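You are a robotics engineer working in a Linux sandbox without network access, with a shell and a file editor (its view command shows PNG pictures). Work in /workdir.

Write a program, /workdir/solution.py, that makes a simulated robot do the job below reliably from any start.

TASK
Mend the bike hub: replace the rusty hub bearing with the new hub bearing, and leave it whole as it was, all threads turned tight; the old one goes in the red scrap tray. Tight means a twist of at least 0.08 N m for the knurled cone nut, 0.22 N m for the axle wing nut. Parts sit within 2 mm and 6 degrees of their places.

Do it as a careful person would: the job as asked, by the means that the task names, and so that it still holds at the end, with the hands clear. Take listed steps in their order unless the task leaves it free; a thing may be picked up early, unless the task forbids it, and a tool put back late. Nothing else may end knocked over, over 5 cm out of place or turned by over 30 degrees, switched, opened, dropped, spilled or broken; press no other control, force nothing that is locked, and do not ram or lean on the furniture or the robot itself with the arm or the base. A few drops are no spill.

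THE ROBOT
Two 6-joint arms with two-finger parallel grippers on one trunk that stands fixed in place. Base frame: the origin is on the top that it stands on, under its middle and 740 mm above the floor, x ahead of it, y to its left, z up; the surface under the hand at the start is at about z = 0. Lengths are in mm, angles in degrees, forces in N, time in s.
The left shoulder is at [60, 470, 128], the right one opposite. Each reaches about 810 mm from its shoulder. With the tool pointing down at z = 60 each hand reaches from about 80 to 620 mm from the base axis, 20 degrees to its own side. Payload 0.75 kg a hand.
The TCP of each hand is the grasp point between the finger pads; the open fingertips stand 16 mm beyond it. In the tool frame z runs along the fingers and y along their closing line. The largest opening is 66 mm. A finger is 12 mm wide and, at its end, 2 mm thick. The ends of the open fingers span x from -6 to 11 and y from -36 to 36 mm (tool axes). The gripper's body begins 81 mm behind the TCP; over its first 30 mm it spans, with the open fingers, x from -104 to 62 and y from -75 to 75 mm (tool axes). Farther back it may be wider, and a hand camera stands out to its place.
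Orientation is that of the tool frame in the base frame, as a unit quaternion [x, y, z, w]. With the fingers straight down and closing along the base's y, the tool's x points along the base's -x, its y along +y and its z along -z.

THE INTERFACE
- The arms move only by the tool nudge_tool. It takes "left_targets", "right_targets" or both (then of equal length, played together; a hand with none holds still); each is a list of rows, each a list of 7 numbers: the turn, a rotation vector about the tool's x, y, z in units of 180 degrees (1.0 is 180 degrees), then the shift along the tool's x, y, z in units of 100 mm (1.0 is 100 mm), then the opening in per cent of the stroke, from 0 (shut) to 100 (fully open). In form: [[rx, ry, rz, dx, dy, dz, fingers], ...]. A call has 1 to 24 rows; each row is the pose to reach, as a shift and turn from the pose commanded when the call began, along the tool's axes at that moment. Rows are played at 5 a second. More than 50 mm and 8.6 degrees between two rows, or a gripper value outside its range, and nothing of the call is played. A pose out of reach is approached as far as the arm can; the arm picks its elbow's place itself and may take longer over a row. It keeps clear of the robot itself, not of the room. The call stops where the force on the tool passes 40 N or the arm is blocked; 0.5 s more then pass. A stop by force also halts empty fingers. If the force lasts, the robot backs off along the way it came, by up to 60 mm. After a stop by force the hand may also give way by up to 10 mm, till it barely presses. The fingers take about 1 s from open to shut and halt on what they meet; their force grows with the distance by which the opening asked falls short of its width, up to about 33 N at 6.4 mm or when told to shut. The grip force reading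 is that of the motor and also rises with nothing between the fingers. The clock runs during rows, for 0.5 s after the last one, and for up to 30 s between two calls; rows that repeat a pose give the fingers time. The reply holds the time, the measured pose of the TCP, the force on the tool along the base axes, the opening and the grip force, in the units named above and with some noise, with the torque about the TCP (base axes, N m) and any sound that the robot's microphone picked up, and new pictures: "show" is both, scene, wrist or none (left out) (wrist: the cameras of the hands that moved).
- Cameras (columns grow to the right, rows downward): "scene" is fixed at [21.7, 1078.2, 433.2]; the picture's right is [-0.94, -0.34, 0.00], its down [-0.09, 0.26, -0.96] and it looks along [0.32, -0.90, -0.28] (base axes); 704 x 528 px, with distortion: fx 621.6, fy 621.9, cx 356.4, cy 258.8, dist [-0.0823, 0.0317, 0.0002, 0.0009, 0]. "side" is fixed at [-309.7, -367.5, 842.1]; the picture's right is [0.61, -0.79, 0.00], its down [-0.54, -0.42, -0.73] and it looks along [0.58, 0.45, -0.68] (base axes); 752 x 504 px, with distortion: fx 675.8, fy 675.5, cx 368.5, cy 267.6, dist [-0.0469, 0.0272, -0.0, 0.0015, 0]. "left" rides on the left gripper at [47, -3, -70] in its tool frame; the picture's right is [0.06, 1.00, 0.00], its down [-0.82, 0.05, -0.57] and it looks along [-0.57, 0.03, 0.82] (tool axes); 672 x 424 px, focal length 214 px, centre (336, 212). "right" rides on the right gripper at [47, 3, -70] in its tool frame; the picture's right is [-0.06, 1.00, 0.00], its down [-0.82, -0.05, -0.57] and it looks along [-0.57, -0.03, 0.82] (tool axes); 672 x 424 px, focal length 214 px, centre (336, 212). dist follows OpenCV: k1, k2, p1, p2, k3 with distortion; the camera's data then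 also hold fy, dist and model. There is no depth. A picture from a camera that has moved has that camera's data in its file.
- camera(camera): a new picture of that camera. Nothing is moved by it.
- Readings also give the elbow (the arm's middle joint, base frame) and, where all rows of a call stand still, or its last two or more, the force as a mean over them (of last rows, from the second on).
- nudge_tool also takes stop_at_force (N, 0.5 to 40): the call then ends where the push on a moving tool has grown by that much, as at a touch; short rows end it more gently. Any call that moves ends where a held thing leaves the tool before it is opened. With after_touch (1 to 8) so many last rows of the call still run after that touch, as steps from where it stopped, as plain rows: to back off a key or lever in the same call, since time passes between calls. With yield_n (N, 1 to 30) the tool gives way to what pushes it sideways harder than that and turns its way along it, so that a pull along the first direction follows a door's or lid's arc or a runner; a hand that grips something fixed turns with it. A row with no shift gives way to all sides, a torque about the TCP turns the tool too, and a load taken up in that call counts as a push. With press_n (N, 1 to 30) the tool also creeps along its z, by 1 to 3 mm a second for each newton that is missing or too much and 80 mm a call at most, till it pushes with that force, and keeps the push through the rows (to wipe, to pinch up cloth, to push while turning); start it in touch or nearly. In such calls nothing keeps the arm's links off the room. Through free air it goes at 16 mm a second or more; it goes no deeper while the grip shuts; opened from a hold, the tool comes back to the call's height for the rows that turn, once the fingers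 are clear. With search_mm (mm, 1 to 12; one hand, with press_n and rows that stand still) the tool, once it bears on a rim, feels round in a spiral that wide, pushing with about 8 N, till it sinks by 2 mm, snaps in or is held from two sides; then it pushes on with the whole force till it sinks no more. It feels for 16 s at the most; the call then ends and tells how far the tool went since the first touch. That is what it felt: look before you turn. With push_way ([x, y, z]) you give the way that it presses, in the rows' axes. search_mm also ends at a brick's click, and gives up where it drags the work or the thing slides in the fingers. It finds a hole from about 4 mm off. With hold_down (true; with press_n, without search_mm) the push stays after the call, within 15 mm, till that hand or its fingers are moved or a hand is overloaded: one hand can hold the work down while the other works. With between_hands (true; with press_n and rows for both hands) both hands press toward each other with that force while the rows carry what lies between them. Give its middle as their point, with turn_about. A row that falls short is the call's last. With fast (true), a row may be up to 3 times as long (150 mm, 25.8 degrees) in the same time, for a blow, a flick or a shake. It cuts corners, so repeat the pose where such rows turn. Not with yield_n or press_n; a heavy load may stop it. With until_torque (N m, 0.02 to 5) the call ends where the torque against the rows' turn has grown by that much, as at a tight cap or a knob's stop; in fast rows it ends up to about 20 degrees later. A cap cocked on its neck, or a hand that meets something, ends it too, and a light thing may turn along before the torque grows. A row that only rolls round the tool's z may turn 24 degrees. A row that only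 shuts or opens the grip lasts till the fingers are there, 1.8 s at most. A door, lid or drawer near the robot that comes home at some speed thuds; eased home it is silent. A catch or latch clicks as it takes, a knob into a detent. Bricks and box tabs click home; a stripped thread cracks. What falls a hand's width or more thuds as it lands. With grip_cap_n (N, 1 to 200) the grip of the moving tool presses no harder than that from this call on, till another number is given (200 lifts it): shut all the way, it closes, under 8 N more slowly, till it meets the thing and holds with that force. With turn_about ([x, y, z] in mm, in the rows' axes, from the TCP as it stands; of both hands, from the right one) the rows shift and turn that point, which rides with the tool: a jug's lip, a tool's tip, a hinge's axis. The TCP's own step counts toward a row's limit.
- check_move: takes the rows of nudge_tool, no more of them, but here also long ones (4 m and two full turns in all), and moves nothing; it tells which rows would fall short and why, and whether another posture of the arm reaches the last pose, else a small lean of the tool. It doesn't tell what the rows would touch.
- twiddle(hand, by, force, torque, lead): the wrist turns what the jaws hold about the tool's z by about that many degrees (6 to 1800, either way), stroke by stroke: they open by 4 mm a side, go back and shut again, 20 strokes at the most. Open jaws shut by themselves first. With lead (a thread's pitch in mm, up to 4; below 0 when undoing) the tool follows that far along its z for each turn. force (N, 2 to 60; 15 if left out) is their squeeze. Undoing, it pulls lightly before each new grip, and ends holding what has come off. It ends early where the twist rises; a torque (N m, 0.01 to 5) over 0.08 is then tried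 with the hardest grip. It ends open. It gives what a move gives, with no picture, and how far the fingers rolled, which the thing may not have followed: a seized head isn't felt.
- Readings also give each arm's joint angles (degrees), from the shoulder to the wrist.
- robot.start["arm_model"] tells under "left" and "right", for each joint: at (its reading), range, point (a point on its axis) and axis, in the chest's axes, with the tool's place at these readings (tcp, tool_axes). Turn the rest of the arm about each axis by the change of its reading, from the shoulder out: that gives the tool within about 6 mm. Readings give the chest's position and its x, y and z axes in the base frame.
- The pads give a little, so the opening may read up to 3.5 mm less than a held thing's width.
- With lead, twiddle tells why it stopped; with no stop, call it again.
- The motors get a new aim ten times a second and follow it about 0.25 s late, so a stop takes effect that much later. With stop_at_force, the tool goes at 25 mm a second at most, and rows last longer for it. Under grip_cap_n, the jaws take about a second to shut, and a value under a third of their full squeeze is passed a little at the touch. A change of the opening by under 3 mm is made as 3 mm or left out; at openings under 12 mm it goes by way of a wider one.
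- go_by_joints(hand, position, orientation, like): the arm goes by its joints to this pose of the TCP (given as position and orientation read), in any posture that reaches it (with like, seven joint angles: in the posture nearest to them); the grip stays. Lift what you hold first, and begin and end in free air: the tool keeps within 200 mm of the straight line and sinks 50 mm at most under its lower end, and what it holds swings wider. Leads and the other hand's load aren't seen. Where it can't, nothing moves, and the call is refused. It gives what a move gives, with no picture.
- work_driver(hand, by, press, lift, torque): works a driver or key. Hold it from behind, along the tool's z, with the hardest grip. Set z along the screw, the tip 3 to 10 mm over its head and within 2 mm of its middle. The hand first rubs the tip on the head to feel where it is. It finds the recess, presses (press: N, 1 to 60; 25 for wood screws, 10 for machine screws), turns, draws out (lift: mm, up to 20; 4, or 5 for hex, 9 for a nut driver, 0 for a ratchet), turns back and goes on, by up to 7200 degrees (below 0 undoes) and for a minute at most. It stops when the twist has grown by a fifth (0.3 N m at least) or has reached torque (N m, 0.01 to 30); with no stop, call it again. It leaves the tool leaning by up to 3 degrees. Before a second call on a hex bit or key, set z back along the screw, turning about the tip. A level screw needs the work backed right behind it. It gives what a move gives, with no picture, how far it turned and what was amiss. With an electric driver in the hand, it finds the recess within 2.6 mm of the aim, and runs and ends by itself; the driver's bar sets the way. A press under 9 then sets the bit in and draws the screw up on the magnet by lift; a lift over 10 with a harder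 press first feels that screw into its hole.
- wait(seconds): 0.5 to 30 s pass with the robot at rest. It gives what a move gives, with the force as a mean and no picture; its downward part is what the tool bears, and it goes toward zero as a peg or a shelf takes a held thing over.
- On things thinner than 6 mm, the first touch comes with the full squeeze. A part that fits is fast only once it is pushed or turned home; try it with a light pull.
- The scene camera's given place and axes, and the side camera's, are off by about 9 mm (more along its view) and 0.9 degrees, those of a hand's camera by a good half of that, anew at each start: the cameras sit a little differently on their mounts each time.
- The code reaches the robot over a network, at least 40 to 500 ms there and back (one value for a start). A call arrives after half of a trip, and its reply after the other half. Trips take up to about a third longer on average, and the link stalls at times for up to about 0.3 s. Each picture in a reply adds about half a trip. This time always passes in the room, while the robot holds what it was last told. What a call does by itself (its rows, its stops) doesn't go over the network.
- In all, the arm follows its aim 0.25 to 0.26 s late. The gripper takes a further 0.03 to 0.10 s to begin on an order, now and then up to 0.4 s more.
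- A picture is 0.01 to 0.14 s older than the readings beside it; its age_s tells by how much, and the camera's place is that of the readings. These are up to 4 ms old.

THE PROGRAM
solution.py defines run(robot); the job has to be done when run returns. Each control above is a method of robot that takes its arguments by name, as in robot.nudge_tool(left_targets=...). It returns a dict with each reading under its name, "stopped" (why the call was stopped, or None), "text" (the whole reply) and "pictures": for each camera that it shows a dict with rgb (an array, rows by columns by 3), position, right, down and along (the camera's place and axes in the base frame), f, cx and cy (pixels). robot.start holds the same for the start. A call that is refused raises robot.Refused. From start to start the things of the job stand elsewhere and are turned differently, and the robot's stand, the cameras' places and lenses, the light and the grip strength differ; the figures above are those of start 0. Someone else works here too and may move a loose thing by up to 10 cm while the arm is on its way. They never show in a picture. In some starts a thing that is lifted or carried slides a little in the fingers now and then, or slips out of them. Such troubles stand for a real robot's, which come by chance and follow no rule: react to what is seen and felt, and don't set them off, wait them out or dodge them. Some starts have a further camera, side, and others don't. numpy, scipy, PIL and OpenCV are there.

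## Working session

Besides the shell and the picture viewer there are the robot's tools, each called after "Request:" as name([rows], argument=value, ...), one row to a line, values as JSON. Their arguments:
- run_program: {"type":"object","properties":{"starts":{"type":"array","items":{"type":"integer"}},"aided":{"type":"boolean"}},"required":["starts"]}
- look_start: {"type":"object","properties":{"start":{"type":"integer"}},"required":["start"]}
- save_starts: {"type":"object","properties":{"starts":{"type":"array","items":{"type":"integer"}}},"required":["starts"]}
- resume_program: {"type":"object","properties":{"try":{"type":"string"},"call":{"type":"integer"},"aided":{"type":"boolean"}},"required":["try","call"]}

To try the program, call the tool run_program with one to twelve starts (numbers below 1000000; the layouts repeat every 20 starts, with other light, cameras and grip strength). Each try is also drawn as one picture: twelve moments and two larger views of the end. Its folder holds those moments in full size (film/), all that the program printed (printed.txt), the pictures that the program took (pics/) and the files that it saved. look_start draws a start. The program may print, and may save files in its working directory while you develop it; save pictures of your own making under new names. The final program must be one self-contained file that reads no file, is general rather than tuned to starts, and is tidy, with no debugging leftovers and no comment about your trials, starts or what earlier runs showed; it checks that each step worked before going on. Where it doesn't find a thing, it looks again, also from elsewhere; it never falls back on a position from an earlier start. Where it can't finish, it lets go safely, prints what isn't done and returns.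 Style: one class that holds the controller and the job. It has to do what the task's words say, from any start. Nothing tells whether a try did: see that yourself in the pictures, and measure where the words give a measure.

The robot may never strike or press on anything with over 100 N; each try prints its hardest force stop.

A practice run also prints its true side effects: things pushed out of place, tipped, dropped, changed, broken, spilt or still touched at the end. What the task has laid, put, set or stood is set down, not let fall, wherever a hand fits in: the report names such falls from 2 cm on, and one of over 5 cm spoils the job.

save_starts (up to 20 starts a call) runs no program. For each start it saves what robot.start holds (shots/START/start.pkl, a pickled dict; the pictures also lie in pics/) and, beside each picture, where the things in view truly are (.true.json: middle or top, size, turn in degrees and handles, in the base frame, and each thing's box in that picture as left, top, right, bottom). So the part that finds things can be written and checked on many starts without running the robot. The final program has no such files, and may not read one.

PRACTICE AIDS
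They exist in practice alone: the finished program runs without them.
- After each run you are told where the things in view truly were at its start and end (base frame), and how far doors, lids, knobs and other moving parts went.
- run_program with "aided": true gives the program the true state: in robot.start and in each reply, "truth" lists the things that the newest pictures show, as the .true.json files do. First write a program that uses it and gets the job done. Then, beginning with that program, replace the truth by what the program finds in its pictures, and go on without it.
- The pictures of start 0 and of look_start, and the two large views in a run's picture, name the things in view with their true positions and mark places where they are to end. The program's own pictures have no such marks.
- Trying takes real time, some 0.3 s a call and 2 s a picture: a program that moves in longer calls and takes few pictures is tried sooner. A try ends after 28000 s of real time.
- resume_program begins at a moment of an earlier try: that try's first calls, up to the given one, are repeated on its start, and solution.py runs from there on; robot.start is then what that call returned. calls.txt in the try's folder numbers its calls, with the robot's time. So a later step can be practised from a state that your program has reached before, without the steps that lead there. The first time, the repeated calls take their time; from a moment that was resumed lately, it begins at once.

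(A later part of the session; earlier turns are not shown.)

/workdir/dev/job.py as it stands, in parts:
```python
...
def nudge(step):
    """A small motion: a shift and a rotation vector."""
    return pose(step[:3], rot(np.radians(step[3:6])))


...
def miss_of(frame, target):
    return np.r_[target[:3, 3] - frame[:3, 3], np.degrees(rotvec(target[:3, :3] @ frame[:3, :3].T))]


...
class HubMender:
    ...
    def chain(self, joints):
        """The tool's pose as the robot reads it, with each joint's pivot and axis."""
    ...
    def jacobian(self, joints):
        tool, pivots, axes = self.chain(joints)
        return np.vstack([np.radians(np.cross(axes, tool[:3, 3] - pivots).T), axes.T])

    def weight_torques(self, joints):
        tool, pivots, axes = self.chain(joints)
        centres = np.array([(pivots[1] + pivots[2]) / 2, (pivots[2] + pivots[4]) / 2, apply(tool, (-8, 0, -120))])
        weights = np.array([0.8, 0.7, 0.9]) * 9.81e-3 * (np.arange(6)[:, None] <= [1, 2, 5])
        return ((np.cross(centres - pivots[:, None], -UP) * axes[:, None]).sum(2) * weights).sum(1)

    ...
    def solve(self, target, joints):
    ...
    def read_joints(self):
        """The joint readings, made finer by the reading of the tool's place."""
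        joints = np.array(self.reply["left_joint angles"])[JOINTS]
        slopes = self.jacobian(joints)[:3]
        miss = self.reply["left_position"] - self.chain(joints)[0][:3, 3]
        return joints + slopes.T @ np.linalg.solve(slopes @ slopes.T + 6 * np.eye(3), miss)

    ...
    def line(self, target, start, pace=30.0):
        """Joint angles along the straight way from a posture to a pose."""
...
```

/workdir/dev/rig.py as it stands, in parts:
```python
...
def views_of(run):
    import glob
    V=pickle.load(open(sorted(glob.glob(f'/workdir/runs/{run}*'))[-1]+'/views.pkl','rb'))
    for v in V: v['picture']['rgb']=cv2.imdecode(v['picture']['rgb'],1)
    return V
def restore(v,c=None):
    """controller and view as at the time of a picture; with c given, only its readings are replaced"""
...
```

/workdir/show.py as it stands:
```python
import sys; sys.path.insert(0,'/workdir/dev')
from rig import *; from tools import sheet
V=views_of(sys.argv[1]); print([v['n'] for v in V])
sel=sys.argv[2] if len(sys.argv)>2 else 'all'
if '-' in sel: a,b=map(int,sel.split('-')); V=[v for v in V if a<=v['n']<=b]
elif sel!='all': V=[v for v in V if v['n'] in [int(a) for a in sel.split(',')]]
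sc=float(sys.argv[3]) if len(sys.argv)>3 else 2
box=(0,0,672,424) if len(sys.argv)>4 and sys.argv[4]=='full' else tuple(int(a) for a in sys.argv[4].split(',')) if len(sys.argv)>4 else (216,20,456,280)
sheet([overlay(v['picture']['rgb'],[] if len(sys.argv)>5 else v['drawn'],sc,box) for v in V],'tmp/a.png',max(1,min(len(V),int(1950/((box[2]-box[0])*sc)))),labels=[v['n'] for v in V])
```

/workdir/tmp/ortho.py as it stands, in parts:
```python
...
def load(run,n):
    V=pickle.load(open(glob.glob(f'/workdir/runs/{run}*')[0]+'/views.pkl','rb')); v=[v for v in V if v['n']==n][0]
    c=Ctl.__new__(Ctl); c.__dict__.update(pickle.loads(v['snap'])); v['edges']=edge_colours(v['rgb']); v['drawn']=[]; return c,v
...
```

```bash
cd /workdir; cat runs/030_start0/notes.txt | cut -c1-200 | grep -v "^ \|Trace"; tail -8 runs/030_start0/trace.txt | cut -c1-260;  python3 show.py 030_start0 275-300 2
```

```text
[216] MARK remove old 216 t 375.20 wall 0 cpu 0
[216] grip old -30.00 38.00 57.61
[218] match old [250.16 100.78  56.97] 0.00 [-0.43  1.02  1.97 -0.02  0.01 -0.  ] 0.90 0.83
[218] calibrate [ 1.59 -0.64  1.72 -0.39 -0.32  0.29] 0.82
[220] calibrate [ 0.26 -0.1   0.32 -0.04 -0.14  0.01] 0.81
[225] lifted 189.86 [1.4, -0.5, -7.5] 28.00
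[226] held old [ 4.3  -0.26  8.72] [-0.51 -0.01 -0.67  0.04  0.16  0.  ] 0.35 28.00
[226] held wide [ 3.36 -0.28 14.61] [ 3.22 -2.21 -4.78 -1.88 -1.77 -0.  ] 0.86
[226] calibrate [-0.48  0.27  0.55 -0.    0.07  0.01] 0.98
[228] tray [ 246. -182.] [140. 108.] 90.00
[228] scrap [ 246.17 -176.37   17.9 ] -89.95 8.04
[230] held old [ 3.63 -0.53 14.33] [-0.46 -0.02  0.07 -0.2   0.15  0.  ] 0.94 28.00
[232] set down old [ 247.18 -183.74    7.73] [0.1, 0.0, 5.1]
[235] match old [ 246.23 -181.84    7.26] -59.89 [ 0.28 -0.67 -0.47 -0.    0.04 -0.  ] 0.41 0.33
[235] MARK install new 235 t 410.30 wall 35 cpu 1
[235] grip new 180.00 0.00 12.23
[238] match new [200.43 139.97   0.8 ] 0.00 [ 0.86  0.51  0.78 -0.    0.04 -0.  ] 1.00 1.00
[242] match new [200.83 140.09   1.19] -0.00 [ 0.4   0.11  0.38  0.01  0.02 -0.  ] 1.00 1.00
[246] held new [ 1.77 -0.1  17.02] [-0.23  0.1   0.19  0.03 -0.03 -0.  ] 1.00 28.40
[248] held new [ 1.79 -0.09 17.03] [-0.21  0.09  0.17 -0.03 -0.04 -0.  ] 1.00 28.40
[248] calibrate [-0.24 -0.17 -0.1   0.   -0.01  0.02] 0.94
[252] held new [ 1.8  -0.09 17.03] [-0.21  0.09  0.18 -0.03 -0.04 -0.  ] 1.00 28.40
[252] calibrate [ 0.2   0.06 -0.07  0.03 -0.04  0.01] 0.96
[254] aimed [  0.07   0.05 167.78] 0.68
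[255] lower 157 [ -0.53   0.95 155.93] [-2.0, 2.7, 0.3] 28.40
[256] lower 132.00 [  0.25  -0.36 135.65] [1.4, -2.1, 11.1] 28.40
[259] match new [252.08 100.38 135.63] 120.00 [ 0.58  0.11 -0.37 -0.01  0.01 -0.  ] 1.00 0.92
[259] seat new 135.63
[259] calibrate [ 0.08 -0.08  0.01  0.06 -0.04  0.01] 0.96
[259] MARK install shell 259 t 447.40 wall 70 cpu 2
[259] grip shell -89.75 0.00 27.47
[261] match shell [ 75.33 116.99   0.06] 0.54 [-0.22 -0.1  -0.31 -0.06 -0.09  0.29] 0.88 1.00
[263] match shell [ 75.51 116.99   0.02] -0.32 [ 0.18 -0.01 -0.04  0.02 -0.17 -0.86] 0.82 1.00
[268] held shell [ 2.04  0.2  77.48] [ 0.2  -0.43 -0.02 -0.39 -0.17  0.89] 0.86 33.20
[270] held shell [ 2.19  0.19 77.59] [ 0.19 -0.29 -0.13 -0.21 -0.15  0.34] 0.86 33.20
[270] calibrate [ 0.03 -0.24 -0.02 -0.02 -0.   -0.  ] 1.00
[273] held shell [ 2.19  0.16 77.52] [ 0.16 -0.28 -0.06 -0.23 -0.14  0.33] 0.85 33.20
[273] calibrate [ 0.04  0.07 -0.02  0.   -0.    0.  ] 1.00
[273] aimed [  0.33  -0.29 168.81] 0.11
[274] lower 157 [  0.47  -0.5  155.86] [7.5, -12.4, 3.7] 33.20
[275] lower 61 [ 0.41 -1.74 70.32] [-1.1, 2.0, 17.7] 33.20
[276] lower 51 [ 0.05 -1.54 59.48] [-0.3, 1.5, 17.1] 33.20
[277] lower 47 [ 0.46 -1.74 55.44] [1.0, -0.7, 20.5] 33.20
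[278] lower 43 [ 0.54 -1.99 55.45] [0.7, 0.9, 24.5] 33.20
[281] match shell [251.62 100.9   57.31] 1.58 [ 0.55  0.05  1.31 -0.03 -0.16 -1.99] 0.85 0.92
[281] seat shell 57.31
[281] calibrate [-0.23  0.14  0.43  0.   -0.05 -0.02] 0.87
[281] MARK install sprocket 281 t 482.20 wall 119 cpu 4
[281] grip sprocket -59.25 0.00 27.16
[283] match sprocket [202.93 263.18   2.29] 0.86 [ 0.36 -0.14 -1.17  0.   -0.05  0.11] 0.88 1.00
[285] match sprocket [202.94 262.97   2.07] 0.85 [ 0.   -0.2  -0.22 -0.05 -0.1  -0.01] 0.88 1.00
[289] held sprocket [ 2.69 -0.05 21.55] [-0.19  0.23 -0.45 -0.22 -0.3   0.13] 0.94 41.80
[291] held sprocket [ 2.72 -0.05 21.51] [-0.21  0.26 -0.41 -0.16 -0.28  0.16] 0.89 41.80
[291] calibrate [ 0.07 -0.09 -0.07 -0.02 -0.03 -0.  ] 0.90
[294] held sprocket [ 2.75 -0.04 21.47] [-0.21  0.29 -0.37 -0.1  -0.14  0.19] 0.89 41.80
[294] calibrate [-0.27  0.22  0.41  0.01 -0.08 -0.02] 0.86
[297] aimed [  0.11  -0.79 133.5 ] 0.43
[298] lower 122 [  1.37  -2.08 127.81] [0.9, -0.1, 9.0] 41.80
RuntimeError: the sprocket does not go on
291 nudge_tool t=499.7 w=134 {'left_targets': 1, 'show': 'wrist'} p=[255.3, 94.3, 213.4] F=[-1.5, 3.0, -0.5] M=[0.32, 0.01, 0.0] gap=41.8,32.9 q=[62.1, 11.1, 0.0, 78.5, 0.8, 88.3, 4.4] []
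292 nudge_tool t=502.2 w=136 {'left_targets': 8} p=[259.3, 86.8, 151.7] F=[0.9, -1.8, 4.6] M=[0.28, 0.13, 0.02] gap=41.8,32.3 q=[62.1, 13.8, 0.0, 86.6, 0.8, 77.5, 4.9] []
293 nudge_tool t=503.1 w=137 {'left_targets': 1} p=[256.7, 88.3, 153.2] F=[7.8, -13.9, 0.4] M=[-0.02, -0.1, 0.04] gap=41.8,32.9 q=[62.3, 13.3, 0.0, 87.0, 1.0, 77.7, 4.8] []
294 nudge_tool t=504.0 w=139 {'left_targets': 1, 'show': 'wrist'} p=[256.4, 88.5, 153.6] F=[7.4, -13.8, -0.1] M=[0.06, -0.08, -0.06] gap=41.8,33.5 q=[62.3, 13.2, 0.0, 87.0, 1.0, 77.7, 4.8] []
295 nudge_tool t=505.1 w=140 {'left_targets': 1} p=[255.5, 90.8, 154.8] F=[8.7, -14.0, 1.5] M=[0.18, 0.17, 0.02] gap=41.8,32.7 q=[62.3, 12.7, 0.0, 87.5, 0.9, 77.7, 4.6] []
296 nudge_tool t=506.0 w=140 {'left_targets': 1} p=[255.4, 89.9, 155.1] F=[2.6, -5.3, -1.2] M=[0.33, 0.07, -0.02] gap=41.8,32.4 q=[62.3, 12.6, 0.0, 87.6, 1.0, 77.4, 4.2] []
297 nudge_tool t=506.9 w=141 {'left_targets': 1} p=[256.5, 88.7, 154.9] F=[4.2, -7.1, -0.3] M=[0.21, 0.2, 0.02] gap=41.8,32.4 q=[62.3, 12.6, 0.0, 87.6, 0.9, 77.0, 4.5] []
298 nudge_tool t=508.4 w=143 {'left_targets': 4} p=[257.7, 87.6, 149.3] F=[0.9, -0.1, 9.0] M=[0.2, 0.18, 0.02] gap=41.8,32.9 q=[62.3, 12.9, 0.0, 88.3, 0.8, 75.6, 4.4] []
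[218, 220, 226, 228, 230, 235, 238, 242, 246, 248, 252, 259, 261, 263, 268, 270, 273, 281, 283, 285, 289, 291, 294]
```

View /workdir/tmp/a.png

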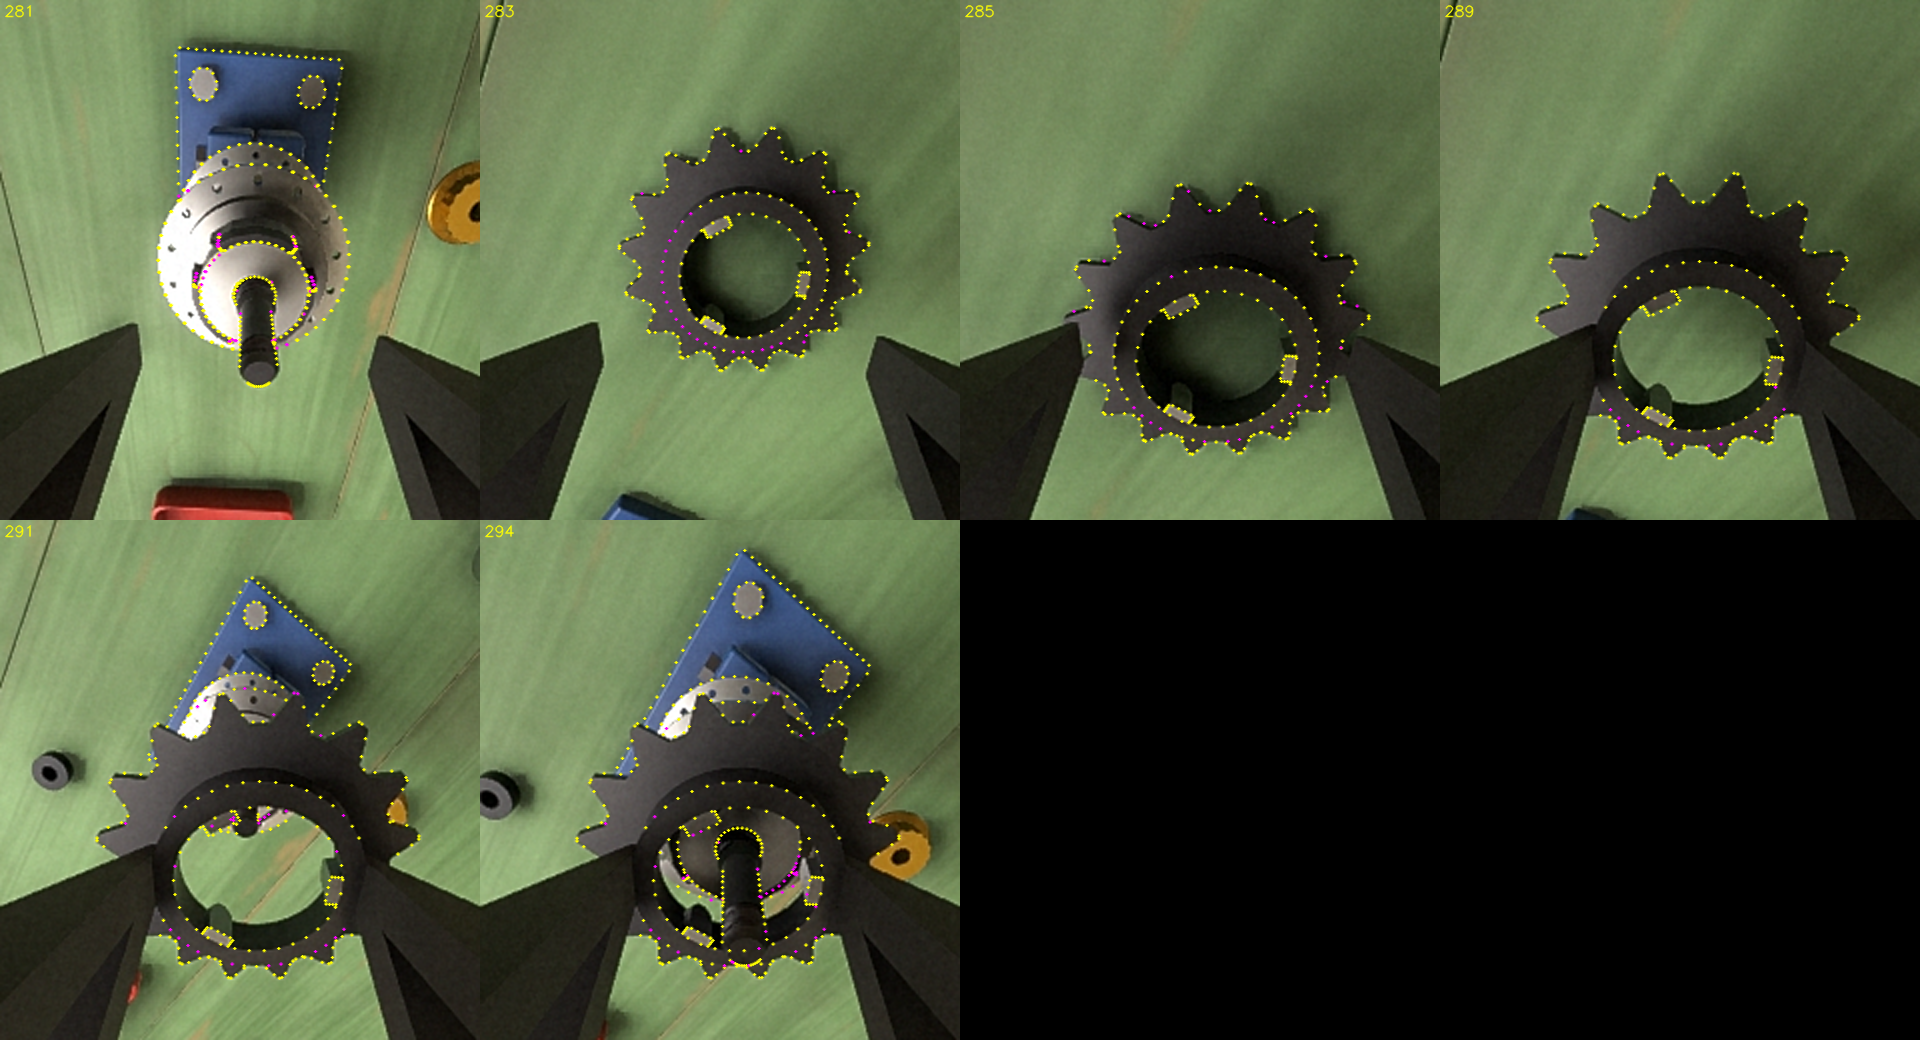

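```bash
cd /workdir; cat > tmp/t4.py <<'E'
import sys; sys.path.insert(0,'/workdir/dev'); sys.path.insert(0,'/workdir')
from rig import *
import matplotlib
E
python3 -c "import matplotlib" 2>&1; cat > tmp/t4.py <<'E'
import sys; sys.path.insert(0,'/workdir/dev'); sys.path.insert(0,'/workdir')
from rig import *
def data(run):
    V=views_of(run); c=restore(V[0]); L=pickle.load(open(f'/workdir/runs/{run}/log.pkl','rb'))
    order=c.order.copy(); q=c.joints.copy(); out=[]
    def ik(T,j):
        j=j.copy()
        for _ in range(20):
            m=miss_of(c.chain(j)[0],T)
            if np.abs(m).max()<1e-4: break
            j+=np.linalg.solve(c.jacobian(j),m)
        return j
    for n,k,kw,r in L:
        if 'left_targets' not in kw: continue
        T=c.chain(order)[0]; path=[order]
        for row in kw['left_targets']: path.append(ik(T@nudge(np.r_[np.array(row[3:6])*100,np.array(row[:3])*180]),path[-1]))
        c.reply=r; q2=c.read_joints()
        if r['stopped']: break
        out.append(dict(n=n,path=np.array(path),q0=q,q=q2,gap=r['left_finger_gap'],g=r['left_gripper_force'],F=r['left_wrist_force'],M=r['left_moment'],tq=c.weight_torques(q2))); order=path[-1]; q=q2
    return out
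if __name__=='__main__':
  os.chdir('/workdir/tmp')
  S=np.full((6*260,1900,3),255,np.uint8)
  for col,run in enumerate(('028_start0','028_start6')):
    D=data(run)
    for j in range(6):
        y0=j*260+130; cv2.line(S,(col*950,y0),(col*950+940,y0),(180,180,180))
        for v in (-1,-.5,.5,1): cv2.line(S,(col*950,int(y0-v*90)),(col*950+940,int(y0-v*90)),(230,230,230))
        for d in D:
            e=d['path'][-1,j]-d['q'][j]; dq=d['q'][j]-d['q0'][j]; free=d['g']<5
            colr=(0,0,255) if dq>0.06 else (255,0,0) if dq<-0.06 else (150,150,150)
            cv2.circle(S,(col*950+int(d['n']*4),int(y0-e*90)),5 if abs(dq)>1.5 else 3,colr,-1 if free else 1)
  cv2.imwrite('a.png',S)
E
python3 tmp/t4.py
```

```text
Traceback (most recent call last):
  File "<string>", line 1, in <module>
    import matplotlib
ModuleNotFoundError: No module named 'matplotlib'
```

View /workdir/tmp/a.png

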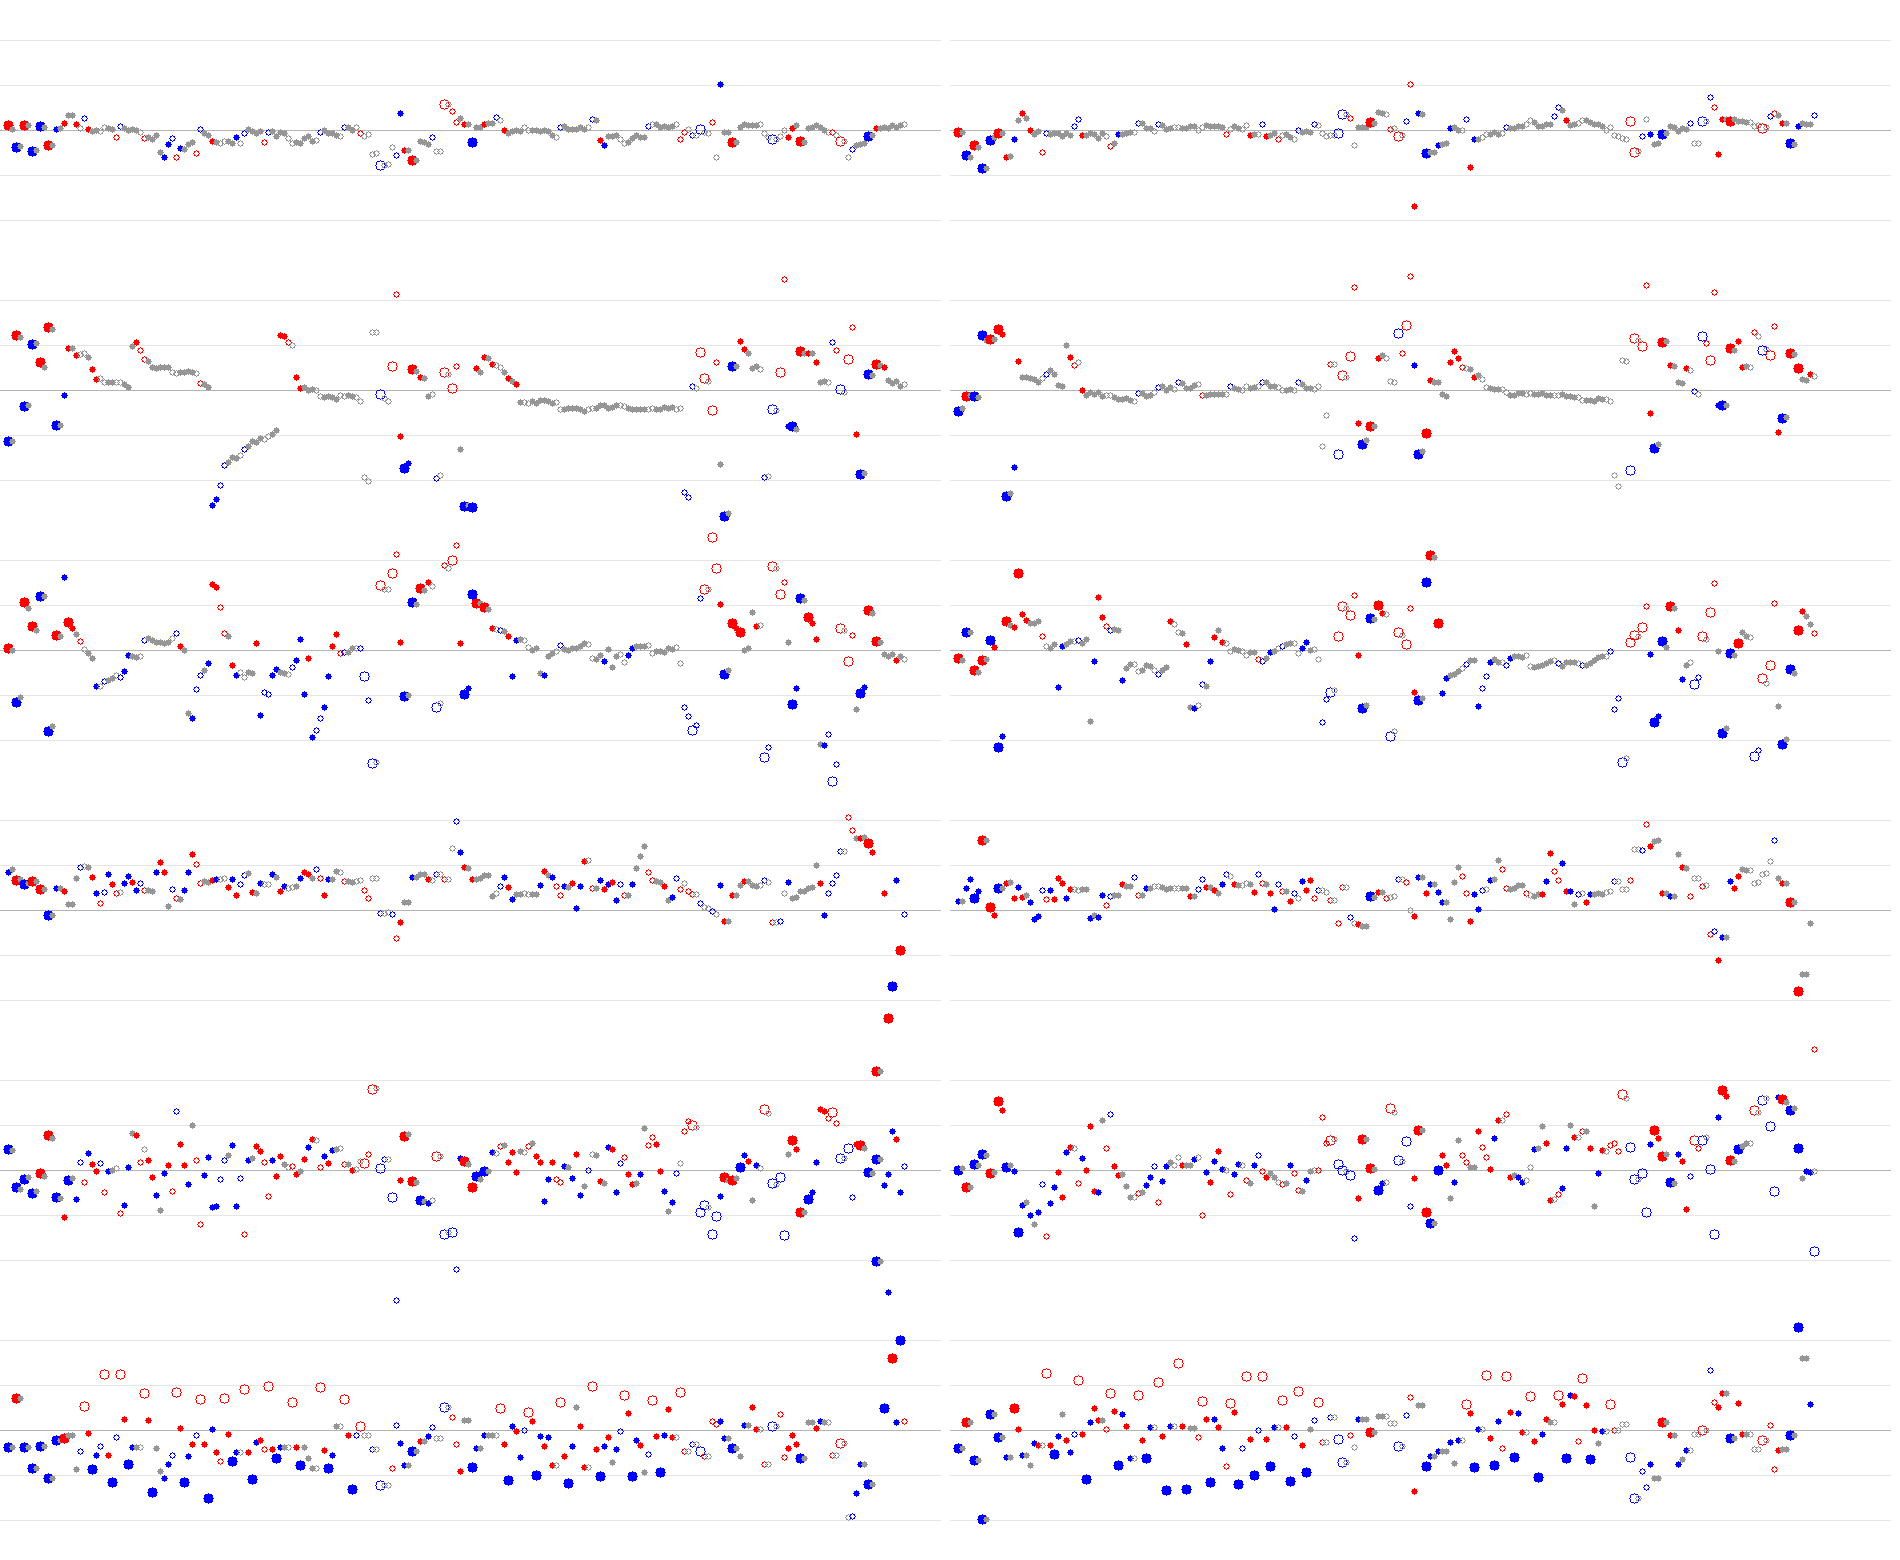

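```bash
cd /workdir; cat > tmp/t5.py <<'E'
import sys; sys.path.insert(0,'/workdir/tmp')
from t4 import *
os.chdir('/workdir/tmp')
S=np.full((2*620,3*620,3),255,np.uint8)
for run,colr in (('028_start0',(0,0,255)),('028_start6',(255,0,0)),('028_start14',(0,140,0))):
    D=data(run)
    for j in range(6):
        ox,oy=(j%3)*620+310,(j//3)*620+310; k=170 if j in(1,2) else 260
        for v in (-1.5,-1,-.5,0,.5,1,1.5):
            if abs(v*k)<300:
                cv2.line(S,(ox-300,int(oy-v*k)),(ox+300,int(oy-v*k)),(215,215,215) if v else (0,0,0)); cv2.line(S,(int(ox+v*k),oy-300),(int(ox+v*k),oy+300),(215,215,215) if v else (0,0,0))
        cv2.line(S,(ox-300,oy+300),(ox+300,oy-300),(200,200,200))
        for d in D:
            if len(d['path'])>2 or d['g']>5 or d['n']>200: continue
            u=d['path'][-1,j]-d['q0'][j]; dq=d['q'][j]-d['q0'][j]; du=d['path'][-1,j]-d['path'][0,j]
            if abs(u*k)<300 and abs(dq*k)<300: cv2.circle(S,(int(ox+u*k),int(oy-dq*k)),4,colr,-1 if abs(du)>.02 else 1)
cv2.imwrite('a.png',S)
E
python3 tmp/t5.py
```

```text
(no output)
```

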